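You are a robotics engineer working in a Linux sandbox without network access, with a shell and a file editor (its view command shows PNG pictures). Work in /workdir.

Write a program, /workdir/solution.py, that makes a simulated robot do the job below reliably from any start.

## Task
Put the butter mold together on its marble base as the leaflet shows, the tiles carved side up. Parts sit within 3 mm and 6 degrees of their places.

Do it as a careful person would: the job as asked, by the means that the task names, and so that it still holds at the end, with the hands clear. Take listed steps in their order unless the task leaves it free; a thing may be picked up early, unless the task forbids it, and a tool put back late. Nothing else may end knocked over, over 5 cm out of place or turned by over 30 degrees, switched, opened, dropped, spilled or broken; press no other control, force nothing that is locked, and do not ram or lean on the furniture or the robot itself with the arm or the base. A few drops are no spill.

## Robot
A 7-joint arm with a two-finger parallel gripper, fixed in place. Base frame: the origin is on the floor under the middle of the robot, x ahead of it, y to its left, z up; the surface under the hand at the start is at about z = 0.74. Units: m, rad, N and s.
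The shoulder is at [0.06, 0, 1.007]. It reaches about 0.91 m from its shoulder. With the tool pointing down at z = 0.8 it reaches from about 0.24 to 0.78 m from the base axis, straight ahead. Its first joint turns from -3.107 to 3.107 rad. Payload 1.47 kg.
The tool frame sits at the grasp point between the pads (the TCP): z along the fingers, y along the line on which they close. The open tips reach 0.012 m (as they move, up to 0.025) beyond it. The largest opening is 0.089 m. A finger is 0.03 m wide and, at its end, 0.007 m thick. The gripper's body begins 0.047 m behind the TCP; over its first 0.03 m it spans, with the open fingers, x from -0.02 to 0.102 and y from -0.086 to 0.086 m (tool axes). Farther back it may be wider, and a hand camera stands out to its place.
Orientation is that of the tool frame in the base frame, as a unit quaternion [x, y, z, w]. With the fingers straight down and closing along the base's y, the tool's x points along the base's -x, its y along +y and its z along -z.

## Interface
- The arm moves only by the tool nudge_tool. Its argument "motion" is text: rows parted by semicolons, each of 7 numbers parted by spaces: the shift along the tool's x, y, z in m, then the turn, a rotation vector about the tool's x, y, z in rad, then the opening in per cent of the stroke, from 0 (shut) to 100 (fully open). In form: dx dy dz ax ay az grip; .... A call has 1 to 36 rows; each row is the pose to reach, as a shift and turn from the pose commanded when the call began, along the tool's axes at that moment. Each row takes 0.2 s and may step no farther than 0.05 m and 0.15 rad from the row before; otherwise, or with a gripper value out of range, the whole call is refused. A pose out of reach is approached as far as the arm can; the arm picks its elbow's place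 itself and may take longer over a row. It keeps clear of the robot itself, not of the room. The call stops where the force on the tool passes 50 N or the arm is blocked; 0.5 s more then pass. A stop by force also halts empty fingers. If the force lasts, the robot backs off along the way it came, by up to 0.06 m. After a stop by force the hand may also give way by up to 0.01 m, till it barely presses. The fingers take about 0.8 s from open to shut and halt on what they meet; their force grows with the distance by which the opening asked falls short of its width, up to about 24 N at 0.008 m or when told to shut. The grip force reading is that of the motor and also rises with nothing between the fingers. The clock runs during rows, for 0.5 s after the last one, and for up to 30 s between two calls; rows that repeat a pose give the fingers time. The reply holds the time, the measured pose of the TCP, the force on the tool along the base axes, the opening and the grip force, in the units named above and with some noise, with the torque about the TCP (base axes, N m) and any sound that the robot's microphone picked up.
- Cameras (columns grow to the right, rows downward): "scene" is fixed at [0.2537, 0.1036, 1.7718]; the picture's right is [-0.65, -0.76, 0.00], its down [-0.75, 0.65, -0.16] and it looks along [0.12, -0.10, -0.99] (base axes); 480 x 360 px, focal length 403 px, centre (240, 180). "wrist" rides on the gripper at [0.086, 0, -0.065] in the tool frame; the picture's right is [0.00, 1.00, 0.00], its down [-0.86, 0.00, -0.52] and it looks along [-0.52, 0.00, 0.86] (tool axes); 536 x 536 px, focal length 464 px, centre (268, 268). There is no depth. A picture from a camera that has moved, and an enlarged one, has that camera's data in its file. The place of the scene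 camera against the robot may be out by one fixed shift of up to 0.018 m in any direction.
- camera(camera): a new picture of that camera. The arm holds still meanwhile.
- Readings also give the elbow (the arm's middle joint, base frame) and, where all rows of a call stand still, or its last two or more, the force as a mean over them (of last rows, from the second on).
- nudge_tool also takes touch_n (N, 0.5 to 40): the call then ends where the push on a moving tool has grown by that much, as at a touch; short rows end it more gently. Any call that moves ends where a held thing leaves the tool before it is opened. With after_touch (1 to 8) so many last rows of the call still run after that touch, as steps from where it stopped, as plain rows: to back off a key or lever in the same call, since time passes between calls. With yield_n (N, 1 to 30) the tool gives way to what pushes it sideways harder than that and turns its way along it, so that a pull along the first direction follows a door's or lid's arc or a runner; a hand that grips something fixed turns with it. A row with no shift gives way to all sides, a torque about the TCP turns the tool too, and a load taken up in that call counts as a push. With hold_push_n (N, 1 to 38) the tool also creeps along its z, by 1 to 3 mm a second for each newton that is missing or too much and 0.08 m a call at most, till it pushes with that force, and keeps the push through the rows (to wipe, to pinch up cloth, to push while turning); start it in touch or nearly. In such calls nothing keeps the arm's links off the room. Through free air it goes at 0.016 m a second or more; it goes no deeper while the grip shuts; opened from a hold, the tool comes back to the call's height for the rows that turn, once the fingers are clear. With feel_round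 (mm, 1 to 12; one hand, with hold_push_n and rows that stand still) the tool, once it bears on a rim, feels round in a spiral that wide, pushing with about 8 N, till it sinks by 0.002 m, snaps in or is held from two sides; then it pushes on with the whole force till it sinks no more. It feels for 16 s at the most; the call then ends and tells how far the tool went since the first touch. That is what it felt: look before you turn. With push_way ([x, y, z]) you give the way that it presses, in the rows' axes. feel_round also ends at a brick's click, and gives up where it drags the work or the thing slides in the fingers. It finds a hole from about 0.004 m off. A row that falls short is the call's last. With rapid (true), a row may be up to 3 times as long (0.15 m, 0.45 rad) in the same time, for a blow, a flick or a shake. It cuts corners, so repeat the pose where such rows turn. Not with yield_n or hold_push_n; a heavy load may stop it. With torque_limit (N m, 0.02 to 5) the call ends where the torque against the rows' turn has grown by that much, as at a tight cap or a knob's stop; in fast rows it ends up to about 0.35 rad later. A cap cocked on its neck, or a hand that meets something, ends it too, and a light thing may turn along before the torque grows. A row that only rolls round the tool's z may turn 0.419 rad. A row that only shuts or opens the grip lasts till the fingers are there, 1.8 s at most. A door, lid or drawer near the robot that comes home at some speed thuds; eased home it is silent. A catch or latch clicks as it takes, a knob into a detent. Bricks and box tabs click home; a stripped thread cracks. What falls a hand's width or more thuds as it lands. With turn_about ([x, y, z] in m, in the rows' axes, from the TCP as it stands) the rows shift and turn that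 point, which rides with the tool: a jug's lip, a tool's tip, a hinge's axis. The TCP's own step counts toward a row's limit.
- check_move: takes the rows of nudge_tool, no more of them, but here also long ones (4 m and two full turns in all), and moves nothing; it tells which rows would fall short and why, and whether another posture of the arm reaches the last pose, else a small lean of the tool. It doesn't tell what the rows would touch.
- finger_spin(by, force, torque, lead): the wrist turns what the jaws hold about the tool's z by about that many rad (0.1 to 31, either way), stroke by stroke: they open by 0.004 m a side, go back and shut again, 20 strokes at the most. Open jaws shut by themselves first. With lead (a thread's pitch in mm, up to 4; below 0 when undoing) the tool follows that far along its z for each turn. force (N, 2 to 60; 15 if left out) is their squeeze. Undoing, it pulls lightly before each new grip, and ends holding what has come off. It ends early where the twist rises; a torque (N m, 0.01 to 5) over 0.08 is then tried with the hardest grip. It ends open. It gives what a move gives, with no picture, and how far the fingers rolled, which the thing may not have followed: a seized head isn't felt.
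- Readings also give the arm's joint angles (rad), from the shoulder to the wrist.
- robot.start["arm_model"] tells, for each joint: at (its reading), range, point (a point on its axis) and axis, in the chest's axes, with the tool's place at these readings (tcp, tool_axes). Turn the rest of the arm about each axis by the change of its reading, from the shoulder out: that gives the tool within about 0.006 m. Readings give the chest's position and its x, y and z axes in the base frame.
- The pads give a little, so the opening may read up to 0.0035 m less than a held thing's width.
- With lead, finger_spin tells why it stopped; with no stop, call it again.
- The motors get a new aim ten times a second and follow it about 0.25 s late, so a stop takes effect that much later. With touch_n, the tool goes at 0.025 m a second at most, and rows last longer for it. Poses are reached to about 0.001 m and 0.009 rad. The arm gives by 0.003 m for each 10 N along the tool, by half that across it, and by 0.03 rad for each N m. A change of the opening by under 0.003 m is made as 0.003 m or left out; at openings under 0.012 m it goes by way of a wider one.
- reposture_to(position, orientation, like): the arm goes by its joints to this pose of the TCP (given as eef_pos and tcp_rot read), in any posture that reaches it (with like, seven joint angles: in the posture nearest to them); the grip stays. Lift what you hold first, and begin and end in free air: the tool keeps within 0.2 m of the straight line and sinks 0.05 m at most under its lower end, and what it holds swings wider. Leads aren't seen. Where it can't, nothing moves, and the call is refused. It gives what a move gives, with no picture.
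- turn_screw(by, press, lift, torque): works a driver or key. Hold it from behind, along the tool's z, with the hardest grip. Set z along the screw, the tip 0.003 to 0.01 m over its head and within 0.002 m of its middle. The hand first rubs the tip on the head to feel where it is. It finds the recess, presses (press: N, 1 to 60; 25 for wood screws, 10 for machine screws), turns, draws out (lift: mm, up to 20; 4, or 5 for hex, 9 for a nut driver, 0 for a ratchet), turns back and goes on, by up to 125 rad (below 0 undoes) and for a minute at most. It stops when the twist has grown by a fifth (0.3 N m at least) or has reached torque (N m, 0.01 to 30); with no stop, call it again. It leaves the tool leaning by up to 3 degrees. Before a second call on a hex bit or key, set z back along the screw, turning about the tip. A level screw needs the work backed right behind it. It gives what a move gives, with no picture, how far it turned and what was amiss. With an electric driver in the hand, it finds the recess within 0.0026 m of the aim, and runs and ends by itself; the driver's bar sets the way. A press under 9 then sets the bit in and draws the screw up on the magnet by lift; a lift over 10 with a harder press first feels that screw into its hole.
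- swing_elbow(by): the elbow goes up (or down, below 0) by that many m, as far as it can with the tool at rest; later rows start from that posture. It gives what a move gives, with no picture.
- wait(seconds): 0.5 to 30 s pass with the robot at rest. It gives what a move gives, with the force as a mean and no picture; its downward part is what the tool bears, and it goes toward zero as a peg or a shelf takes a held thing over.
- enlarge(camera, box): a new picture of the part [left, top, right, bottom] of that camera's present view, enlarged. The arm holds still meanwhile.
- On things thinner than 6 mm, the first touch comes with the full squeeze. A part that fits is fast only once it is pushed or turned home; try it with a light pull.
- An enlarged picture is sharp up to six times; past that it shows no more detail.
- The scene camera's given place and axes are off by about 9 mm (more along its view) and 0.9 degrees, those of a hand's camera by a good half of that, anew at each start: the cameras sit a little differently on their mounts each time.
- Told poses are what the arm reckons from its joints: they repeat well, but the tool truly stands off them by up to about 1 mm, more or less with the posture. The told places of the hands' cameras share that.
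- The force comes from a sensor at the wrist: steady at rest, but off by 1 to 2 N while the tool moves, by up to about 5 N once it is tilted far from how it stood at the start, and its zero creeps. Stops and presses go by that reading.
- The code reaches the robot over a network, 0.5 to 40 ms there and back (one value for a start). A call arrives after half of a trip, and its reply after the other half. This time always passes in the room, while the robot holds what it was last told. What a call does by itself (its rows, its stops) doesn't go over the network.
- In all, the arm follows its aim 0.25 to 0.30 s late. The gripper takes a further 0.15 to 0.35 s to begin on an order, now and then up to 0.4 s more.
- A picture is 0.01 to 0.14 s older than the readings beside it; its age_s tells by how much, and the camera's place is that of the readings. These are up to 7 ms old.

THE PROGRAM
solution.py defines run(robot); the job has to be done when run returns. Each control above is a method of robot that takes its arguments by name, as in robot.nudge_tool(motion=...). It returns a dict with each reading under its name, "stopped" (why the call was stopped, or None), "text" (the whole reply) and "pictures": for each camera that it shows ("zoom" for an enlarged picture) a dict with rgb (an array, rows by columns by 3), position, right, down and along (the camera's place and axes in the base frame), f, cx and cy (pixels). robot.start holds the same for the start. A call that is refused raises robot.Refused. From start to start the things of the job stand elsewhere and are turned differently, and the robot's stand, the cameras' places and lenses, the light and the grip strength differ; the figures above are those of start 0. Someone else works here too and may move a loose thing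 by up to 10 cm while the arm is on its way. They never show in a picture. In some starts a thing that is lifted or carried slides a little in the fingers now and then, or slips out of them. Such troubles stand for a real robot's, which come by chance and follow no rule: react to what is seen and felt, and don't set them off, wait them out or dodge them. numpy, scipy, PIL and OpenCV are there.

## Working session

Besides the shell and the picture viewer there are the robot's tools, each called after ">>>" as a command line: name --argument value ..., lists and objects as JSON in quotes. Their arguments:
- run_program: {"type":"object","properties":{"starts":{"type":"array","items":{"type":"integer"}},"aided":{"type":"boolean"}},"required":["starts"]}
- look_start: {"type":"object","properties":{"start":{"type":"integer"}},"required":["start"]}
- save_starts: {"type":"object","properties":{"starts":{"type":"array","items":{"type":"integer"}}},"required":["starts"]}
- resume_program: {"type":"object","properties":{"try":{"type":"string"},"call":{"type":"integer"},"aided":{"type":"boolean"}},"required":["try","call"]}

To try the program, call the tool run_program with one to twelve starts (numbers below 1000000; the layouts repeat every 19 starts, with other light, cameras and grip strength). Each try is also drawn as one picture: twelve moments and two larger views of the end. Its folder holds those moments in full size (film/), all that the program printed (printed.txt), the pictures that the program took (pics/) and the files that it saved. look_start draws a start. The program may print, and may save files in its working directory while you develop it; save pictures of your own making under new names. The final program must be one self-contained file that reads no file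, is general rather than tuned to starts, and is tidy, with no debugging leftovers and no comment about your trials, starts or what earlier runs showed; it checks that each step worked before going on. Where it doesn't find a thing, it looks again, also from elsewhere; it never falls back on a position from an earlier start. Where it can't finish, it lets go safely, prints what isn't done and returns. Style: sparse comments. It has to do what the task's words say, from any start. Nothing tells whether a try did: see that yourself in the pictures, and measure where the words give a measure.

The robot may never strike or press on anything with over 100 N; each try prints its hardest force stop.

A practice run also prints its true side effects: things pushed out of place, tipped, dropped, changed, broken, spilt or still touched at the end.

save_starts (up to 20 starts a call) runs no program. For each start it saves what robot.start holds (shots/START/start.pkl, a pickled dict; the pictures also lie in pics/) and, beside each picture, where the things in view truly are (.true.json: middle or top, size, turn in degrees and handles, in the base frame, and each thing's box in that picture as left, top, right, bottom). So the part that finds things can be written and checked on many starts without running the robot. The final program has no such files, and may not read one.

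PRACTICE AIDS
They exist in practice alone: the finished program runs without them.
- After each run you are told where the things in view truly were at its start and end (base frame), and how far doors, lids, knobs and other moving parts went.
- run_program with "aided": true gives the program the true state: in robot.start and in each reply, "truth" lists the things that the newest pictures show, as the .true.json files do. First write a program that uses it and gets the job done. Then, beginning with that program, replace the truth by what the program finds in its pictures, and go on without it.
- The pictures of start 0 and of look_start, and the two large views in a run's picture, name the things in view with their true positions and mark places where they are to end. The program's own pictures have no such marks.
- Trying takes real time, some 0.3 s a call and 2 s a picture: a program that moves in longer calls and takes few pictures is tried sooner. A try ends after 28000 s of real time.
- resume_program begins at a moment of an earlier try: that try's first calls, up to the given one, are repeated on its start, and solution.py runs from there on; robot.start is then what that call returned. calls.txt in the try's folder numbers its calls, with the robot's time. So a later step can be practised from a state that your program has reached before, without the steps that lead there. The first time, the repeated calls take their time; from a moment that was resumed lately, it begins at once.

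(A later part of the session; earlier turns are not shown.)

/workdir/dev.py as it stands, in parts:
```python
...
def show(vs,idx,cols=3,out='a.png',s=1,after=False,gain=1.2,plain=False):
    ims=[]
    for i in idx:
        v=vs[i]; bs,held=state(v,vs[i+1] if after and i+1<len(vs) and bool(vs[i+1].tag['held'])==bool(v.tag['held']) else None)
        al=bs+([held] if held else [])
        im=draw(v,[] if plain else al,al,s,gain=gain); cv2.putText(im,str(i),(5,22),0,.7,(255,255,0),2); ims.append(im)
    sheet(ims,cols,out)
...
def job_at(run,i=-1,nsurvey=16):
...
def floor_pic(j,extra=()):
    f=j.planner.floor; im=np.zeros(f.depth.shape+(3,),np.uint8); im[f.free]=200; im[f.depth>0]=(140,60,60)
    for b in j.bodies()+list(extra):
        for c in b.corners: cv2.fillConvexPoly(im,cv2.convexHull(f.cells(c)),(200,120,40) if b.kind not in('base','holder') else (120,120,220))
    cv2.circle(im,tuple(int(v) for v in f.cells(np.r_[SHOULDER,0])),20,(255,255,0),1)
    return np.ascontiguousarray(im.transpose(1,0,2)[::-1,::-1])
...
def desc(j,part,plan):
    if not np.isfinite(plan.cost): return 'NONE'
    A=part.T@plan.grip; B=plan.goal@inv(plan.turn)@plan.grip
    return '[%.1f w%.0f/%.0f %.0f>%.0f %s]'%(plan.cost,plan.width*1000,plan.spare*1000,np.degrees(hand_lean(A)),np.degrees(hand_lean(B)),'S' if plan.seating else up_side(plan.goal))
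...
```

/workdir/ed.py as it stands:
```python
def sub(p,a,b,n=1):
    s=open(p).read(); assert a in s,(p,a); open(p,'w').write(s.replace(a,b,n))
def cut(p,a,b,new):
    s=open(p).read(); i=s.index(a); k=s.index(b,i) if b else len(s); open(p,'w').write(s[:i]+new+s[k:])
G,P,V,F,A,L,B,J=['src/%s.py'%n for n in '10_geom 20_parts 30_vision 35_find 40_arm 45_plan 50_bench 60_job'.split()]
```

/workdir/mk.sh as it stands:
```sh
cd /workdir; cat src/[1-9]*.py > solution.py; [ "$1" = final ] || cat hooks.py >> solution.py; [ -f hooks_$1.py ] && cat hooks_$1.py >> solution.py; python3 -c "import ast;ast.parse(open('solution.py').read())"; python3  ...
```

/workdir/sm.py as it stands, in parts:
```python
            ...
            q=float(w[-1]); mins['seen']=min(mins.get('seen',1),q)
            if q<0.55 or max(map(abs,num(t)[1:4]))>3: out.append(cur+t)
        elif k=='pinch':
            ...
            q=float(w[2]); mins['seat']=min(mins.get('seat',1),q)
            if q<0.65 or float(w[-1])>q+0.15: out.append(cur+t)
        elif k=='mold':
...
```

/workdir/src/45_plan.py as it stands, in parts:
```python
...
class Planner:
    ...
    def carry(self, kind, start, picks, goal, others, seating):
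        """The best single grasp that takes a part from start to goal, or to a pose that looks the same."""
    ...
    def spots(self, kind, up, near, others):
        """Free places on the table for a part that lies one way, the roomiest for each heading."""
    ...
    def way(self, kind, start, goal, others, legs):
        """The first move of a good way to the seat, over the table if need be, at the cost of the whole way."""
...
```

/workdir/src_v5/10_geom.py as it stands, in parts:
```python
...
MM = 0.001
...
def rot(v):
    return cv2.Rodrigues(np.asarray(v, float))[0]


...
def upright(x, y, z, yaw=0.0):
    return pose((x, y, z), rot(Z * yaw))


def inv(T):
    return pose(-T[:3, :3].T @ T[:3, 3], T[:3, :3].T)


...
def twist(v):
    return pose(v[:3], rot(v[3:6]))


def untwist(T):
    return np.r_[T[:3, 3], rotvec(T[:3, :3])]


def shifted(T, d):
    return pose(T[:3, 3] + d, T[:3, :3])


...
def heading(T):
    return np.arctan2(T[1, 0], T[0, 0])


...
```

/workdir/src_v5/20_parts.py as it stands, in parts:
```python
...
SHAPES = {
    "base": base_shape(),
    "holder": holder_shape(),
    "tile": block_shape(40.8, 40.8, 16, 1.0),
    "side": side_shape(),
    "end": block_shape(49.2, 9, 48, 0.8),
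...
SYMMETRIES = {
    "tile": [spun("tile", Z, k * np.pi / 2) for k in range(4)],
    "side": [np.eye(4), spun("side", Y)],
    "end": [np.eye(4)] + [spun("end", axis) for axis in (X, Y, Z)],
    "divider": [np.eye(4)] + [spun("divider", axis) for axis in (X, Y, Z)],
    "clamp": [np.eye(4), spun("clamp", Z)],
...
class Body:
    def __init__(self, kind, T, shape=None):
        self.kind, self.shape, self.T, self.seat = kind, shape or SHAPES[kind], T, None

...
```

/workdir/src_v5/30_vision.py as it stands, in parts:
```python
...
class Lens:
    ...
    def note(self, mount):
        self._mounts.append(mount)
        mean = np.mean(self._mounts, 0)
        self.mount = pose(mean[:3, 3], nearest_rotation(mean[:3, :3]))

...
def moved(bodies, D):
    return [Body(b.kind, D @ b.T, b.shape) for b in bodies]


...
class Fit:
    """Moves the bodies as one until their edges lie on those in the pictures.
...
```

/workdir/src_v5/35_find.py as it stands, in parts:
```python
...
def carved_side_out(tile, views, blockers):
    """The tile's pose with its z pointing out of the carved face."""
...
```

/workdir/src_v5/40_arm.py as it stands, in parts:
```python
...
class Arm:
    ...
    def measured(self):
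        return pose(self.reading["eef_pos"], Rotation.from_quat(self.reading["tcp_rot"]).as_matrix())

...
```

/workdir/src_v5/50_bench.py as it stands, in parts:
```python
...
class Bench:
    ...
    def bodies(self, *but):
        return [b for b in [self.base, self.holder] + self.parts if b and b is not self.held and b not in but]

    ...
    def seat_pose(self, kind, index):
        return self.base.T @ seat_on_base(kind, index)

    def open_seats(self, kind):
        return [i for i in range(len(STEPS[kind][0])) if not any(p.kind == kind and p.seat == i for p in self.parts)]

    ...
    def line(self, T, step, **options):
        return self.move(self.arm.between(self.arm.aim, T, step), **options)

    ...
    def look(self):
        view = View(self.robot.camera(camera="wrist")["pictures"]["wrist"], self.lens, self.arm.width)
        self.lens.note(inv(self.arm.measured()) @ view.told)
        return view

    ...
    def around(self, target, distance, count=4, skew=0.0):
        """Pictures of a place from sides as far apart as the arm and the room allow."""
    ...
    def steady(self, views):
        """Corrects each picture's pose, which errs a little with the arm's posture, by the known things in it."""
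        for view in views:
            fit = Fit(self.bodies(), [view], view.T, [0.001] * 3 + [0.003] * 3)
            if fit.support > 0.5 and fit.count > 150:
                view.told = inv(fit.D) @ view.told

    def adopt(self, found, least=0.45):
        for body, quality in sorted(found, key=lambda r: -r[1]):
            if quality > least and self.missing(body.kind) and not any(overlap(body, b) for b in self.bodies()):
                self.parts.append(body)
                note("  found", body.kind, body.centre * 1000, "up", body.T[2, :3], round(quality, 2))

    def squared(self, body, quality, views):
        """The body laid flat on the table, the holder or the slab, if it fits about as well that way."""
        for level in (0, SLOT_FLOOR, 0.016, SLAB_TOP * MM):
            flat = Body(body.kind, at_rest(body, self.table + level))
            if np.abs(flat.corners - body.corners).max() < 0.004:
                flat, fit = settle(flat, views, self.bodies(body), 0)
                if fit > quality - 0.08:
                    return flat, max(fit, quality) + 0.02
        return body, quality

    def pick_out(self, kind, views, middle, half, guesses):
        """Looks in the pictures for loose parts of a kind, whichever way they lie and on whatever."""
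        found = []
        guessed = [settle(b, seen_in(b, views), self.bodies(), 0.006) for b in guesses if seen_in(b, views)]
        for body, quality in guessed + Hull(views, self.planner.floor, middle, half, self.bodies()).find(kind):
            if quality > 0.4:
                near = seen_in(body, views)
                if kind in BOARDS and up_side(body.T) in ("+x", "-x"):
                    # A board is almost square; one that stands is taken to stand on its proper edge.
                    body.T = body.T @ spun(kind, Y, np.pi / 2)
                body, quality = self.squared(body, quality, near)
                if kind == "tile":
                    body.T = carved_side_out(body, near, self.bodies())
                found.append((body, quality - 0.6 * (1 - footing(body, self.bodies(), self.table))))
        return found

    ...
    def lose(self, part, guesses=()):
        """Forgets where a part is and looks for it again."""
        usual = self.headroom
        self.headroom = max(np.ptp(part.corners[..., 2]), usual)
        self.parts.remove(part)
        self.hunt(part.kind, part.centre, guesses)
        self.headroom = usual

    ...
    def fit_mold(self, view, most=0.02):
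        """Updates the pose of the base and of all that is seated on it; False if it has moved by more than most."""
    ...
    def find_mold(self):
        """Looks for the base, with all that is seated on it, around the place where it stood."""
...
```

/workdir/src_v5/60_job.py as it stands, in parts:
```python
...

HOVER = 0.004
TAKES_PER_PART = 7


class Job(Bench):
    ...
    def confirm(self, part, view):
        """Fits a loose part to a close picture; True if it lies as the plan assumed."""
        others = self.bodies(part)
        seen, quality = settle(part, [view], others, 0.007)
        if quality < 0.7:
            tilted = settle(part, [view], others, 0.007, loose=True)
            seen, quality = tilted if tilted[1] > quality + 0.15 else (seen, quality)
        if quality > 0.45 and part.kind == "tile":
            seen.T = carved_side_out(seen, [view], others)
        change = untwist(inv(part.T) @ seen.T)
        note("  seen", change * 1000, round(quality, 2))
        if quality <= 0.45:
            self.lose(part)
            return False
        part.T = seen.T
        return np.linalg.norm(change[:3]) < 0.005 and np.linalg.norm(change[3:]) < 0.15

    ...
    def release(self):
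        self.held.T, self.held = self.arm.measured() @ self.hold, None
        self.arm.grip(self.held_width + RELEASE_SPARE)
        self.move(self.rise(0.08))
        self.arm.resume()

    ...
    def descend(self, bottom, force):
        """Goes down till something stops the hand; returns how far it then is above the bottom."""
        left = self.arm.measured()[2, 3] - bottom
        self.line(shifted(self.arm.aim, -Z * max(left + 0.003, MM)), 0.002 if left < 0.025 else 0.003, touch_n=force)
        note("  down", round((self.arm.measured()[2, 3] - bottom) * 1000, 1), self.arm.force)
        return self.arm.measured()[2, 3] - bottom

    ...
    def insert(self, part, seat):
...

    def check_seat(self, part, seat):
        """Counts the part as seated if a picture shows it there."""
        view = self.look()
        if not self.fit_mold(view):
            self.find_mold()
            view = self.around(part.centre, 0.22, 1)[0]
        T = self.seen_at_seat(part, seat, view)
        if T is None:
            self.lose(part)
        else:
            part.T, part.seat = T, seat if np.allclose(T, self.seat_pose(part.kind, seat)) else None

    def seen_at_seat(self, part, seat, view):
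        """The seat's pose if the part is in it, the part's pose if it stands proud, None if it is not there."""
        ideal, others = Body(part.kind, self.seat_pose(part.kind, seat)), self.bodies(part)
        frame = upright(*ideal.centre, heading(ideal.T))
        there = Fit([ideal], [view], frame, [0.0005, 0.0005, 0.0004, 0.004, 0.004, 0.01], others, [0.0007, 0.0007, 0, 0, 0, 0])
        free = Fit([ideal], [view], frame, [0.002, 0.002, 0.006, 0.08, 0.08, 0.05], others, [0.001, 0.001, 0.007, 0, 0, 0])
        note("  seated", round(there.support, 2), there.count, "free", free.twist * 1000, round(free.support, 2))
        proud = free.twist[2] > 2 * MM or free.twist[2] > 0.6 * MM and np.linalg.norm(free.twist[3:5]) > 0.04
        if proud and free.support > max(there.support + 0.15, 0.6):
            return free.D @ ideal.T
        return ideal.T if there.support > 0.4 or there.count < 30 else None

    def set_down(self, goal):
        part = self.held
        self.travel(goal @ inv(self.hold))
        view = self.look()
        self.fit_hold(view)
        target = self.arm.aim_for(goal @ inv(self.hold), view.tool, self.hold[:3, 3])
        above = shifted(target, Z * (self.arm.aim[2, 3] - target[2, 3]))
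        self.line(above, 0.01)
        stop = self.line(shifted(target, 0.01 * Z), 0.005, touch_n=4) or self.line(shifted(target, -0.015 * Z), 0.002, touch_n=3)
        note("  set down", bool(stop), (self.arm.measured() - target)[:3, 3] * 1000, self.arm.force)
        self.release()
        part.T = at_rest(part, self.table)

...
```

```bash
cd /workdir && cat > /tmp/e.py <<'E'
import sys; sys.path.insert(0,'/workdir')
from ed import *
sub(P,"self.kind, self.shape, self.T, self.seat = kind, shape or SHAPES[kind], T, None","self.kind, self.shape, self.T = kind, shape or SHAPES[kind], T\n        self.seat, self.sure = None, False")
cut(J,"        if quality < 0.7:\n            tilted","        part.T = seen.T\n",'''        note("  seen", untwist(inv(part.T) @ seen.T) * 1000, round(quality, 2))
        if quality < (0.45 if part.sure else 0.68):
            self.lose(part, [seen])
            return False
        if part.kind == "tile":
            seen.T = carved_side_out(seen, [view], others)
        change = untwist(inv(part.T) @ seen.T)
''')
sub(J,"self.held.T, self.held = self.arm.measured() @ self.hold, None\n        self.arm.grip","self.held.T, self.held.sure = self.arm.measured() @ self.hold, False\n        self.held = None\n        self.arm.grip")
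cut(J,"    def check_seat(","    def set_down(",'''    def check_seat(self, part, seat):
        """Counts the part as seated if it shows there: plainly in one picture, or else in several."""
        views = [self.look()]
        if not self.fit_mold(views[0]):
            self.find_mold()
            views = []
        ideal = Body(part.kind, self.seat_pose(part.kind, seat))
        fit, astray = self.fit_seat(ideal, views, self.bodies(part))
        if astray or fit.support < 0.8 or fit.cross_support < 0.55 or ALWAYS:
            views += self.around(ideal.centre, 0.26, 3)
            self.steady(views)
            fit, astray = self.fit_seat(ideal, views, self.bodies(part))
        if astray:
            part.T, part.sure = astray.T, True
        elif fit.support > 0.5:
            part.T, part.seat = ideal.T, seat
        else:
            self.lose(part, [ideal])

    def fit_seat(self, ideal, views, others):
        """How a seated part fits the pictures, and the part as it stands proud or askew if that fits better."""
        frame = upright(*ideal.centre, heading(ideal.T))
        there = Fit([ideal], views, frame, [0.0005, 0.0005, 0.0004, 0.004, 0.004, 0.01], others, [0.0007, 0.0007, 0, 0, 0, 0])
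        free = max((Fit([ideal], views, frame, [0.01, 0.003, 0.006, 0.08, 0.08, 0.05], others, reach) for reach in
                    ([0.003, 0.003, 0.007, 0, 0, 0], [0.024, 0.002, 0.003, 0, 0, 0])), key=lambda fit: fit.support)
        seen = moved([ideal], free.D)[0]
        off = (seen.corners - ideal.corners)[..., 2].max() > 2.2 * MM or np.linalg.norm(free.twist[:2]) > 2.5 * MM
        note("  seated", round(there.support, 2), round(there.cross_support, 2), len(views), "free", free.twist * 1000, "OFF" if off else "", round(free.support, 2))
        return there, seen if off and free.support > max(there.support + 0.07, 0.6) else None

''')
sub(J,"HOVER = 0.004\n","HOVER = 0.004\nALWAYS = False\n")
sub(B,'''                self.parts.append(body)
''','''                self.parts.append(body)
                self.claim_seat(body)
''')
sub(B,'''    def squared(self''','''    def claim_seat(self, part):
        """Counts a part as seated if it has dropped right into a seat."""
        for seat, turn in product(self.open_seats(part.kind), SYMMETRIES[part.kind]):
            ideal = Body(part.kind, self.seat_pose(part.kind, seat))
            if np.abs(Body(part.kind, part.T @ turn).corners - ideal.corners).max() < 1.6 * MM:
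                part.T, part.seat = ideal.T, seat
                note("  CLAIMED", part.kind, seat)
                return

    def squared(self''')
sub(B,'''                found.append((body, quality - 0.6''','''                body.sure = True
                found.append((body, quality - 0.6''')
E
python3 /tmp/e.py; cat > hooks_off.py <<'E'


ALWAYS = True
_align = Job.align
_O = {"rng": np.random.default_rng(), "n": {}}
def _askew(self, kind, seat):
    _align(self, kind, seat)
    rng = _O["rng"]
    if not _O["n"].get(kind) and kind in ("tile", "clamp"):
        _O["n"][kind] = 1
        T = self.seat_pose(kind, seat)
        d = T[:3, 0] * rng.choice([-1, 1]) * rng.uniform(0.011, 0.018) if kind == "clamp" else rot(Z * rng.uniform(0, 6.28))[:, 0] * rng.uniform(0.003, 0.006)
        note("  ASKEW", T[:3, :3].T @ d * 1000)
        self.line(shifted(self.arm.aim, d), 0.005)
        _O["skip"] = kind == "tile"
Job.align = _askew
_lower = Job.lower
def _lazy(self, kind, seat):
    if _O.pop("skip", 0):
        self.descend((self.seat_pose(kind, seat) @ inv(self.hold))[2, 3], 3)
        return True
    return _lower(self, kind, seat)
Job.lower = _lazy
E
python3 - <<'E'
import re
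s=open('/workdir/sm.py').read()
s=s.replace("if q<0.65 or float(w[-1])>q+0.15: out.append(cur+t)","if w[4]!='1' and (q<0.75 or 'OFF' in t or float(w[-1])>q+0.1): out.append(cur+t)\n            mins['multi']=mins.get('multi',0)+(w[4]!='1')").replace("if q<0.55 or max(map(abs,num(t)[1:4]))>3","if q<0.68 or max(map(abs,num(t)[1:4]))>3")
open('/workdir/sm.py','w').write(s)
E
sh mk.sh off
```

```text
(no output)
```

>>> run_program --starts '[113,90,84,107,99,80]'

```text
start 113: the program ran to its end; ended at 910 s after 415 calls; force stops 0; side effects: none; picture: runs/026_start113/film.png
truly, at the start (base frame, m): marble mold base middle [0.311, 0.38, 0.758], turned -46.0 degrees; carved tile middle [0.377, 0.575, 0.748], turned -136.0 degrees; carved tile middle [0.351, 0.649, 0.748], turned -71.0 degrees; carved tile middle [0.435, 0.455, 0.748], turned 67.0 degrees; grooved side middle [0.168, 0.712, 0.764], turned 123.0 degrees; grooved side middle [0.117, 0.576, 0.764], turned -37.0 degrees; end board middle [0.567, 0.388, 0.769], turned -32.0 degrees; end board middle [0.601, 0.368, 0.769], turned -32.0 degrees; thin divider middle [0.635, 0.347, 0.769], turned -32.0 degrees; thin divider middle [0.669, 0.326, 0.769], turned -32.0 degrees; pinned clamp middle [0.51, 0.264, 0.755], turned 144.0 degrees; pinned clamp middle [0.444, 0.215, 0.755], turned -84.0 degrees; triple presser middle [0.581, 0.149, 0.769], turned -166.0 degrees; slotted holder middle [0.652, 0.336, 0.748], turned -32.0 degrees; leaflet middle [0.622, 0.641, 0.873], turned -49.0 degrees
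truly, at the end (base frame, m): marble mold base middle [0.311, 0.38, 0.758], turned -46.0 degrees; grooved side middle [0.331, 0.399, 0.786], turned -46.0 degrees; grooved side middle [0.291, 0.361, 0.786], turned 134.0 degrees; end board middle [0.262, 0.433, 0.786], turned -46.0 degrees; end board middle [0.361, 0.328, 0.786], turned -46.0 degrees; thin divider middle [0.295, 0.397, 0.786], turned -46.0 degrees; thin divider middle [0.328, 0.363, 0.786], turned -46.0 degrees; pinned clamp middle [0.25, 0.444, 0.807], turned 134.0 degrees; pinned clamp middle [0.373, 0.316, 0.807], turned -47.0 degrees; triple presser middle [0.312, 0.379, 0.804], turned -46.0 degrees; leaflet middle [0.622, 0.641, 0.873], turned -49.0 degrees; slotted holder middle [0.652, 0.336, 0.748], turned -32.0 degrees

start 90: the program ran to its end; ended at 760 s after 362 calls; force stops 0; side effects: none; picture: runs/026_start90/film.png
truly, at the start (base frame, m): marble mold base middle [0.465, -0.052, 0.758], turned -80.0 degrees; carved tile middle [0.597, -0.129, 0.748], turned -29.0 degrees; carved tile middle [0.584, 0.103, 0.748], turned 84.0 degrees; carved tile middle [0.52, 0.17, 0.748], turned -168.0 degrees; grooved side middle [0.428, 0.215, 0.764], turned 90.0 degrees; grooved side middle [0.327, 0.088, 0.764], turned 82.0 degrees; end board middle [0.508, -0.233, 0.769], turned -95.0 degrees; end board middle [0.504, -0.273, 0.769], turned -95.0 degrees; thin divider middle [0.501, -0.313, 0.769], turned -95.0 degrees; thin divider middle [0.497, -0.352, 0.769], turned -95.0 degrees; pinned clamp middle [0.621, -0.319, 0.755], turned 112.0 degrees; pinned clamp middle [0.709, -0.332, 0.755], turned 157.0 degrees; triple presser middle [0.354, -0.301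, 0.769], turned 144.0 degrees; leaflet middle [0.798, -0.038, 0.873], turned -97.0 degrees
truly, at the end (base frame, m): marble mold base middle [0.466, -0.052, 0.758], turned -80.0 degrees; grooved side middle [0.493, -0.048, 0.786], turned -80.0 degrees; grooved side middle [0.438, -0.057, 0.786], turned 100.0 degrees; end board middle [0.454, 0.019, 0.786], turned -81.0 degrees; end board middle [0.478, -0.124, 0.786], turned -81.0 degrees; thin divider middle [0.47, -0.076, 0.786], turned -81.0 degrees; thin divider middle [0.462, -0.029, 0.786], turned -81.0 degrees; pinned clamp middle [0.48, -0.141, 0.807], turned 100.0 degrees; pinned clamp middle [0.451, 0.035, 0.807], turned -81.0 degrees; triple presser middle [0.465, -0.053, 0.804], turned 99.0 degrees; leaflet middle [0.798, -0.038, 0.873], turned -97.0 degrees; slotted holder middle [0.499, -0.333, 0.748], turned -95.0 degrees
truly, parts that move: red mailer right inner wall turns from 90 (shut) to 0 (open) degrees: 0 at the start, 0 to 0 on the way, 0 at the end; red mailer right back ear turns from 90 (shut) to 0 (open) degrees: 0 at the start, 0 to 0 on the way, 0 at the end

start 84: the program ran to its end; ended at 798 s after 371 calls; force stops 0; side effects: none; picture: runs/026_start84/film.png
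truly, at the start (base frame, m): marble mold base middle [0.47, -0.01, 0.758], turned -90.0 degrees; carved tile middle [0.576, 0.284, 0.748], turned -2.0 degrees; carved tile middle [0.583, 0.035, 0.748], turned -126.0 degrees; carved tile middle [0.596, -0.055, 0.748], turned -9.0 degrees; grooved side middle [0.431, 0.296, 0.764], turned 78.0 degrees; grooved side middle [0.338, 0.232, 0.764], turned -100.0 degrees; end board middle [0.484, -0.201, 0.769], turned -90.0 degrees; end board middle [0.484, -0.241, 0.769], turned -90.0 degrees; thin divider middle [0.484, -0.281, 0.769], turned -90.0 degrees; thin divider middle [0.485, -0.321, 0.769], turned -90.0 degrees; pinned clamp middle [0.331, -0.213, 0.755], turned 161.0 degrees; pinned clamp middle [0.598, -0.209, 0.755], turned -67.0 degrees; triple presser middle [0.337, -0.046, 0.769], turned 126.0 degrees; slotted holder middle [0.484, -0.301, 0.748], turned -90.0 degrees; leaflet middle [0.752, 0.051, 0.873], turned -87.0 degrees
truly, at the end (base frame, m): marble mold base middle [0.47, -0.01, 0.758], turned -90.0 degrees; grooved side middle [0.497, -0.01, 0.786], turned -90.0 degrees; grooved side middle [0.442, -0.01, 0.786], turned 90.0 degrees; end board middle [0.47, 0.063, 0.786], turned -90.0 degrees; end board middle [0.47, -0.082, 0.786], turned -90.0 degrees; thin divider middle [0.47, 0.014, 0.786], turned -90.0 degrees; thin divider middle [0.47, -0.033, 0.786], turned -90.0 degrees; pinned clamp middle [0.469, 0.079, 0.807], turned 90.0 degrees; pinned clamp middle [0.47, -0.099, 0.807], turned 90.0 degrees; triple presser middle [0.469, -0.009, 0.804], turned 90.0 degrees; leaflet middle [0.752, 0.051, 0.873], turned -87.0 degrees; slotted holder middle [0.484, -0.301, 0.748], turned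 -90.0 degrees
truly, parts that move: red mailer right inner wall turns from 90 (shut) to 0 (open) degrees: 0 at the start, 0 to 0 on the way, 0 at the end; red mailer right wall top turns from 90 (shut) to 0 (open) degrees: 0 at the start, 0 to 0 on the way, 0 at the end; red mailer right outer wall turns from 90 (shut) to 0 (open) degrees: -0 at the start, -0 to -0 on the way, -0 at the end

start 107: the program ran to its end; ended at 836 s after 416 calls; force stops 0; side effects: none; picture: runs/026_start107/film.png
truly, at the start (base frame, m): marble mold base middle [0.407, 0.451, 0.758], turned -117.0 degrees; carved tile middle [0.248, 0.502, 0.748], turned 130.0 degrees; carved tile middle [0.344, 0.654, 0.748], turned 169.0 degrees; carved tile middle [0.294, 0.775, 0.748], turned -51.0 degrees; grooved side middle [0.269, 0.318, 0.764], turned 122.0 degrees; grooved side middle [0.107, 0.543, 0.764], turned 167.0 degrees; end board middle [0.557, 0.338, 0.769], turned -53.0 degrees; end board middle [0.581, 0.306, 0.769], turned -53.0 degrees; thin divider middle [0.605, 0.274, 0.769], turned -53.0 degrees; thin divider middle [0.629, 0.242, 0.769], turned -53.0 degrees; pinned clamp middle [0.608, 0.415, 0.755], turned -9.0 degrees; pinned clamp middle [0.614, 0.172, 0.758], turned 140.0 degrees; triple presser middle [0.448, 0.185, 0.769], turned 21.0 degrees; slotted holder middle [0.617, 0.258, 0.748], turned -53.0 degrees
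truly, at the end (base frame, m): marble mold base middle [0.407, 0.451, 0.758], turned -117.0 degrees; grooved side middle [0.432, 0.439, 0.786], turned -117.0 degrees; grooved side middle [0.383, 0.464, 0.786], turned 63.0 degrees; end board middle [0.44, 0.515, 0.786], turned 63.0 degrees; end board middle [0.374, 0.387, 0.786], turned 63.0 degrees; thin divider middle [0.418, 0.472, 0.786], turned 63.0 degrees; thin divider middle [0.397, 0.43, 0.786], turned 63.0 degrees; pinned clamp middle [0.448, 0.53, 0.807], turned 63.0 degrees; pinned clamp middle [0.366, 0.372, 0.807], turned -117.0 degrees; triple presser middle [0.407, 0.451, 0.804], turned 63.0 degrees; leaflet middle [0.611, 0.626, 0.873], turned -45.0 degrees; slotted holder middle [0.617, 0.258, 0.748], turned -53.0 degrees
truly, parts that move: red mailer right inner wall turns from 90 (shut) to 0 (open) degrees: 0 at the start, 0 to 0 on the way, 0 at the end; red mailer right wall top turns from 90 (shut) to 0 (open) degrees: 0 at the start, 0 to 0 on the way, 0 at the end

start 99: the program ran to its end; ended at 841 s after 414 calls; force stops 0; side effects: none; picture: runs/026_start99/film.png
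truly, at the start (base frame, m): marble mold base middle [0.373, -0.017, 0.758], turned -85.0 degrees; carved tile middle [0.235, 0.102, 0.748], turned -53.0 degrees; carved tile middle [0.267, 0.005, 0.748], turned -91.0 degrees; carved tile middle [0.538, 0.099, 0.748], turned 107.0 degrees; grooved side middle [0.548, 0.335, 0.764], turned 37.0 degrees; grooved side middle [0.33, 0.24, 0.764], turned -175.0 degrees; end board middle [0.45, -0.18, 0.769], turned -90.0 degrees; end board middle [0.45, -0.22, 0.769], turned -90.0 degrees; thin divider middle [0.45, -0.26, 0.769], turned -90.0 degrees; thin divider middle [0.45, -0.3, 0.769], turned -90.0 degrees; pinned clamp middle [0.548, -0.082, 0.755], turned 9.0 degrees; pinned clamp middle [0.549, -0.392, 0.755], turned -162.0 degrees; triple presser middle [0.323, -0.289, 0.769], turned 139.0 degrees; leaflet middle [0.745, -0.072, 0.873], turned -98.0 degrees
truly, at the end (base frame, m): marble mold base middle [0.37, -0.016, 0.758], turned -85.0 degrees; grooved side middle [0.398, -0.013, 0.786], turned -85.0 degrees; grooved side middle [0.343, -0.018, 0.786], turned 95.0 degrees; end board middle [0.364, 0.056, 0.786], turned -85.0 degrees; end board middle [0.377, -0.088, 0.786], turned -85.0 degrees; thin divider middle [0.369, 0.007, 0.786], turned -85.0 degrees; thin divider middle [0.373, -0.039, 0.786], turned -85.0 degrees; pinned clamp middle [0.363, 0.073, 0.807], turned -85.0 degrees; pinned clamp middle [0.378, -0.105, 0.807], turned 95.0 degrees; triple presser middle [0.371, -0.016, 0.804], turned 95.0 degrees; leaflet middle [0.745, -0.072, 0.873], turned -98.0 degrees; slotted holder middle [0.45, -0.28, 0.748], turned -90.0 degrees

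start 80: the program ran to its end; ended at 1046 s after 436 calls; force stops 0; side effects: none; picture: runs/026_start80/film.png
truly, at the start (base frame, m): marble mold base middle [0.373, -0.017, 0.758], turned -85.0 degrees; carved tile middle [0.235, 0.102, 0.748], turned -53.0 degrees; carved tile middle [0.267, 0.005, 0.748], turned -91.0 degrees; carved tile middle [0.538, 0.099, 0.748], turned 107.0 degrees; grooved side middle [0.548, 0.335, 0.764], turned 37.0 degrees; grooved side middle [0.33, 0.24, 0.764], turned -175.0 degrees; end board middle [0.45, -0.18, 0.769], turned -90.0 degrees; end board middle [0.45, -0.22, 0.769], turned -90.0 degrees; thin divider middle [0.45, -0.26, 0.769], turned -90.0 degrees; thin divider middle [0.45, -0.3, 0.769], turned -90.0 degrees; pinned clamp middle [0.548, -0.082, 0.755], turned 9.0 degrees; pinned clamp middle [0.549, -0.392, 0.755], turned -162.0 degrees; triple presser middle [0.323, -0.289, 0.769], turned 139.0 degrees; slotted holder middle [0.45, -0.28, 0.748], turned -90.0 degrees
truly, at the end (base frame, m): marble mold base middle [0.373, -0.017, 0.758], turned -85.0 degrees; carved tile middle [0.373, -0.017, 0.767], turned -175.0 degrees; carved tile middle [0.377, -0.064, 0.767], turned -85.0 degrees; carved tile middle [0.369, 0.03, 0.767], turned -175.0 degrees; grooved side middle [0.401, -0.014, 0.786], turned -85.0 degrees; grooved side middle [0.346, -0.019, 0.786], turned 95.0 degrees; end board middle [0.367, 0.056, 0.786], turned -85.0 degrees; end board middle [0.38, -0.089, 0.786], turned -85.0 degrees; thin divider middle [0.371, 0.007, 0.786], turned -85.0 degrees; thin divider middle [0.375, -0.04, 0.786], turned -85.0 degrees; pinned clamp middle [0.514, 0.084,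 0.774], turned -90.0 degrees; triple presser middle [0.323, -0.289, 0.769], turned 139.0 degrees; leaflet middle [0.745, -0.072, 0.873], turned -98.0 degrees; slotted holder middle [0.45, -0.28, 0.748], turned -90.0 degrees
truly, parts that move: red mailer right inner wall turns from 90 (shut) to 0 (open) degrees: 0 at the start, 0 to 0 on the way, 0 at the end; red mailer right wall top turns from 90 (shut) to 0 (open) degrees: 0 at the start, 0 to 0 on the way, 0 at the end; red mailer right lid wing turns from 90 (shut) to 0 (open) degrees: 0 at the start, 0 to 0 on the way, 0 at the end
Not finished, because a pinned clamp would not go in. Still to be placed: 1 x pinned clamp, 1 x triple presser.
```

```bash
cd /workdir; N=40 python3 sm.py 026 | cut -c1-170
```

```text
== 026_start90 takes 15 felt til,sid,div elbow 3 seen 0.73 pinch 0.48 seat 0.27 multi 14 wall 985 MB357 
    tile[19] ASKEW [-0.1 -4.4 0. ]
    tile[23] seated 0.42 0.41 4 free [ 0.3 -4. 1.6 -78.1 10.3 0.3] OFF 0.89
    clamp[104] hold 0.43 0.43 wide [ 1.8 -0.1 3.1 0.7 -2.2 0.5] 0.85 0.86
    clamp[105] ASKEW [15. -0. 0.]
    clamp[109] seated 0.27 0.34 4 free [ -0.2 3.1 -7.9 -6.4 -32. 10.9] OFF 0.31
    [113] found clamp [ 481.4 -140.6 796.2] up [ 1. -0. 0.] 0.89
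    [122] clamp [ 481.4 -140.6 796.2] seat None cost 4.0 lean -30 > 60 +x +z w12 t 641.4
== 026_start84 takes 15 felt til,sid,end,div elbow 7 seen 0.7 pinch 0.41 seat 0.24 multi 14 mold 0.65 wall 1039 MB327 
    tile[19] ASKEW [ 0.9 -5.9 0. ]
    tile[23] seated 0.44 0.22 4 free [ 0.2 -4.3 1.3 -49.3 0.4 10. ] OFF 0.73
    tile[25] pinch 40.9 [0.4 0. 0.1 0.2 0.4 0.2] 0.41 120
    clamp[102] ASKEW [-16.3 -0. 0. ]
    clamp[106] seated 0.24 0.21 4 free [ 1.5 3.5 -7.8 1.4 -42.1 3.2] OFF 0.44
    [110] found clamp [473.1 -98.9 796.4] up [ 1. -0. -0.] 0.94
    [119] clamp [473.1 -98.9 796.4] seat None cost 5.3 lean -15 > 75 +x +z w12 t 669.4
== 026_start99 takes 17 felt til,til,til,til,til,sid,end elbow 10 seen -0.78 pinch 0.69 seat 0.39 multi 15 mold 0.64 wall 1070 MB347 
    tile[20] ASKEW [-3.7 -0.3 0. ]
    tile[24] seated 0.39 0.73 4 free [-4. -0.4 1.7 -2.3 84.8 3.1] OFF 0.89
    [32] tile [267.2 5.3 748.3] seat 0 cost 1.6 lean -15 > -15 +z +z w41 t 173.3
    [41] tile [235.1 101.8 748.3] seat 1 cost 1.7 lean -15 > -15 +z +z w41 t 213.6
    tile[46] hold 0.53 0.48 wide [ -1.7 -0.1 1.6 -0.4 160.6 -0.4] 0.68 0.86
    tile[50] seated 0.48 0.4 4 free [-4.7 0.8 1.6 0.4 82.6 -5. ] OFF 0.89
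    end[78] hold 0.16 0.09 wide [-0.2 -0. -6.7 0.4 -7.4 0.2] 0.85 0.84
    clamp[114] ASKEW [11.6 -0. 0. ]
    clamp[118] seated 0.57 0.46 4 free [10.9 0.5 0.2 22.1 -5.9 -0.8] OFF 0.88
    presser[137] approach stopped stopped in row 19: the force on the tool changed by as much [-0.7 -0.5 2. ] [ 1.1 -0.4 7. ]
    presser[138] seen [ 5.7 -0.6 0. -0.1 0.1 -28.3] -0.78
    [142] found presser [ 309.3 -226.9 769.7] up [-0. -0. 1.] 0.93
== 026_start107 takes 15 felt til,end,end,div,div,div,cla elbow 18 seen 0.79 pinch 0.43 seat 0.19 multi 14 wall 1112 MB346 
    tile[19] ASKEW [1.5 4.5 0. ]
    tile[23] seated 0.44 0.59 4 free [ 2.2 4.3 3.1 -11. 2.5 -1.8] OFF 0.93
    [40] tile [294.9 775.2 746.8] seat None cost 3.1 lean 30 > 30 +z +z w41 t 213.3
    clamp[105] pinch 12.0 [-2. -0. 0.2 0.2 -0.3 0.5] 0.43 72
    clamp[106] hold 0.51 0.46 wide [ 1.5 -0.3 1. -0.6 -92.3 -0.4] 0.77 0.82
    clamp[108] ASKEW [-15.3 -0. 0. ]
    clamp[112] seated 0.19 0.12 4 free [ -1.2 0.7 -7.3 -20.9 41.6 12.9] 0.36
    [116] found clamp [376.3 366.9 794.3] up [-1. -0. 0.2] 0.9
    [125] clamp [376.3 366.9 794.3] seat 0 cost 3.1 lean 63 > -15 -x +z w12 t 729.9
== 026_start113 takes 18 felt til,sid,end elbow 8 seen 0.35 pinch 0.6 seat 0.35 multi 14 wall 1139 MB365 
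    tile[20] ASKEW [-1.4 -3.9 0. ]
    tile[24] seated 0.35 0.39 4 free [ -0.4 -3.2 1.5 -73.6 9.5 -13.9] OFF 0.82
    clamp[107] ASKEW [-12.3 -0. 0. ]
    clamp[111] seated 0.39 0.06 4 free [ -3.6 -0.9 -4.1 -8.2 42.9 -13.9] OFF 0.53
    [115] found clamp [384.7 326.7 805.4] up [ 0.3 -0. 1. ] 0.9
    clamp[116] seen [-3.5 0.3 -0.4 0.2 0. 2.7] 0.65
    [120] found clamp [511.5 264.2 755.2] up [0. 0. 1.] 0.98
    clamp[121] seen [-3.6 0.3 -0.4 0.1 0.2 0.7] 0.61
    clamp[122] pinch 12.0 [ 3.3 -0.2 0.6 0.8 3.7 0.2] 0.72 88
    [129] clamp [384.7 326.7 805.4] seat 0 cost 0.6 lean 16 > -0 +z +z w12 t 699.8
    clamp[130] seen [ -9. -1.8 2.7 -25.3 0.6 -88.1] 0.35
    [134] found clamp [374.6 316.4 796.2] up [1. 0. 0.] 0.91
    [134] clamp [374.6 316.4 796.2] seat None cost 5.8 lean -0 > -0 +x +x w12 t 727.8
    [137] clamp [461.9 240.5 774. ] seat None cost 3.4 lean -30 > 60 +x +z w12 t 772.4
    clamp[141] seen [-3.1 -1.2 -0.5 0.3 -0.2 5.9] 0.76
    clamp[142] pinch 12.0 [ 2.5 -0.3 0.2 0.3 3.4 -0.1] 0.76 90
== 026_start80 takes 24 felt til,sid,sid,div elbow 6 seen 0.8 pinch 0.4 seat 0.23 multi 12 mold 0.62 wall 1398 MB342 Not finished, because a pinned clamp would not go in.
    tile[19] ASKEW [-2.7 -3.8 0. ]
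    tile[23] seated 0.36 0.3 4 free [-3.3 -3.6 3.2 -1.8 12.8 -5.8] OFF 0.91
    [32] tile [266.4 5.4 747.6] seat 0 cost 1.6 lean -15 > -15 +z +z w41 t 166.2
    [41] tile [234.4 102. 747.8] seat 1 cost 1.7 lean -15 > -15 +z +z w41 t 207.7
    tile[45] hold 0.52 0.45 wide [ 0.3 0. 2.2 -0.1 94.3 -0.1] 0.58 0.67
    tile[46] hold 0.49 0.42 wide [ 0.7 -0. 2.5 -0.7 96.3 -0.4] 0.59 0.68
    clamp[106] ASKEW [-14.2 -0. 0. ]
    clamp[110] seated 0.23 0.09 4 free [-13.3 -1.7 -2.6 -28.4 -16.4 22.9] OFF 0.31
    [114] found clamp [366.4 73. 796. ] up [ 1. 0. -0.] 0.87
    [123] clamp [366.4 73. 796. ] seat None cost 9.6 lean 0 > -0 +x +x w12 t 669.3
    [126] clamp [513.5 83.4 773.7] seat None cost 9.2 lean 0 > 0 +x +x w12 t 705.8
    clamp[127] approach stopped stopped in row 14: the force on the tool changed by as much [0.1 0.3 1.9] [ 1.1 1.1 38.7]
    [127] clamp [513.6 82.3 773.3] seat None cost 9.2 lean -0 > -0 +x +x w12 t 728.5
    clamp[129] pinch 11.9 [ 0.1 -0.1 0.1 -1.8 -0.4 -0.2] 0.41 53
    [130] clamp [512.3 83.6 773.7] seat None cost 9.2 lean 0 > 0 +x +x w12 t 764.2
    clamp[131] approach stopped stopped in row 14: the force on the tool changed by as much [-0.1 0.3 0.9] [ 1.9 0.5 38.7]
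    [131] clamp [513.1 83.1 773.5] seat None cost 9.2 lean -0 > -0 +x +x w12 t 787.2
    clamp[133] pinch 11.9 [ 0. -0. 0.2 1.4 -0.1 -0.1] 0.44 52
    [134] clamp [513.2 83.3 773.7] seat None cost 9.2 lean -0 > -0 +x +x w12 t 822.4
    clamp[135] approach stopped stopped in row 14: the force on the tool changed by as much [-0.3 0.2 1.4] [ 0.1 1.4 38.9]
    [135] clamp [514.2 83.8 773.3] seat None cost 9.2 lean 0 > -0 +x +x w12 t 844.9
    clamp[137] pinch 11.9 [-0.3 0.1 0.4 0.9 0.8 0.1] 0.4 53
    [138] clamp [513.2 84.1 773.7] seat None cost 9.2 lean -0 > -0 +x +x w12 t 880.2
    clamp[139] approach stopped stopped in row 14: the force on the tool changed by as much [0.2 0.2 2.2] [ 0.9 0.8 39.1]
    [139] clamp [514. 84.7 773. ] seat None cost 9.2 lean 0 > -0 +x +x w12 t 903.3
    clamp[141] pinch 11.9 [-0.1 -0. 0.2 -2.1 0.1 -0.1] 0.41 53
    [142] clamp [511.8 82.9 773.7] seat None cost 9.2 lean -0 > -0 +x +x w12 t 938.7
    [145] clamp [512.8 83.4 773.7] seat None cost 9.2 lean -0 > -0 +x +x w12 t 974.3
    clamp[147] pinch 11.9 [-0. -0. 0.2 -0.5 -0.1 0.3] 0.44 53
    [148] clamp [513.2 83.9 773.7] seat None cost 9.2 lean -0 > -0 +x +x w12 t 1009.3
    clamp[150] pinch 11.9 [ 0.1 0. 0.1 -0.1 -0.2 0.5] 0.41 53
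```

```bash
cd /workdir && cat > /tmp/t1.py <<'E'
exec(open('/workdir/dev.py').read())
j,vs=job_at('026_start80',131)
p=[p for p in j.parts if p.kind=='clamp' and p.seat is None][0]; print(p.T, j.open_seats('clamp'))
pl=j.planner; others=j.bodies(p); goal=j.seat_pose('clamp',j.open_seats('clamp')[0])
def look(T):
    picks=pl.picks('clamp',T,others)
    print(' direct',round(pl.carry('clamp',T,picks,goal,others,True).cost,1))
    for up in ('+z','+x','+y'):
        sp=list(pl.spots('clamp',up,goal[:3,3],others))
        print(' ',up,[round(float(pl.carry('clamp',T,picks,s,others,False).cost),1) for s in sp])
    return picks
look(p.T)
plan=pl.way('clamp',p.T,goal,others,4); print(desc(j,p,plan),plan.goal)
look(plan.goal)
for s in pl.spots('clamp','+x',goal[:3,3],others):
    print(s[:3,3]*1000, s[:3,2], round(pl.way('clamp',s,goal,others,2).cost,1))
show(vs,[127,131],2,after=True)
Image.fromarray(floor_pic(j)).save('v/b.png')
E
python3 /tmp/t1.py; grep -n "728\.\|72[0-9]\.[0-9] s" runs/026_start80/calls.txt | head
```

```text
[[ 0.   -0.   -1.    0.53]
 [ 0.    1.   -0.    0.08]
 [ 1.    0.    0.    0.77]
 [ 0.    0.    0.    1.  ]] [1]
 direct inf
  +z [inf, inf, inf, inf, inf, inf, inf, inf, inf, inf, inf, inf]
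  +x [0.5, 0.5, 0.5, 0.5, 0.5, 0.5, 0.5, 0.5, 0.5, 0.5, 0.5, 0.5]
  +y [2.4, 2.4, 2.4, 2.4, 2.4, 2.4, 2.6, 2.4, 2.4, 2.4, 2.4, 2.4]
[9.2 w12/16 0>0 +x] [[ 0.    0.   -1.    0.53]
 [ 0.    1.    0.    0.08]
 [ 1.    0.    0.    0.77]
 [ 0.    0.    0.    1.  ]]
 direct inf
  +z [inf, inf, inf, inf, inf, inf, inf, inf, inf, inf, inf, inf]
  +x [0.5, 0.5, 0.5, 0.5, 0.5, 0.5, 0.5, 0.5, 0.5, 0.5, 0.5, 0.5]
  +y [2.4, 2.4, 2.4, 2.4, 2.4, 2.4, 2.6, 2.4, 2.4, 2.4, 2.4, 2.4]
[527.94  83.54 773.44] [-1.  0.  0.] 5.2
[525.93  91.04 773.44] [-0.87 -0.5   0.  ] 4.1
[520.44  96.53 773.44] [-0.5  -0.87  0.  ] 3.6
[512.94  98.54 773.44] [-0. -1.  0.] 3.1
[505.44  96.53 773.44] [ 0.5  -0.87  0.  ] 7.3
[499.95  91.04 773.44] [ 0.87 -0.5   0.  ] 3.9
[497.94  83.54 773.44] [ 1. -0.  0.] 3.9
[499.95  76.04 773.44] [0.87 0.5  0.  ] 3.6
[505.44  70.55 773.44] [0.5  0.87 0.  ] 3.6
[512.94  68.54 773.44] [0. 1. 0.] 2.9
[520.44  70.55 773.44] [-0.5   0.87  0.  ] 4.3
[525.93  76.04 773.44] [-0.87  0.5   0.  ] 3.6
332:332 722.9 s nudge_tool
333:333 722.9 s camera
334:334 726.4 s nudge_tool
335:335 727.1 s nudge_tool
336:336 728.5 s nudge_tool
```

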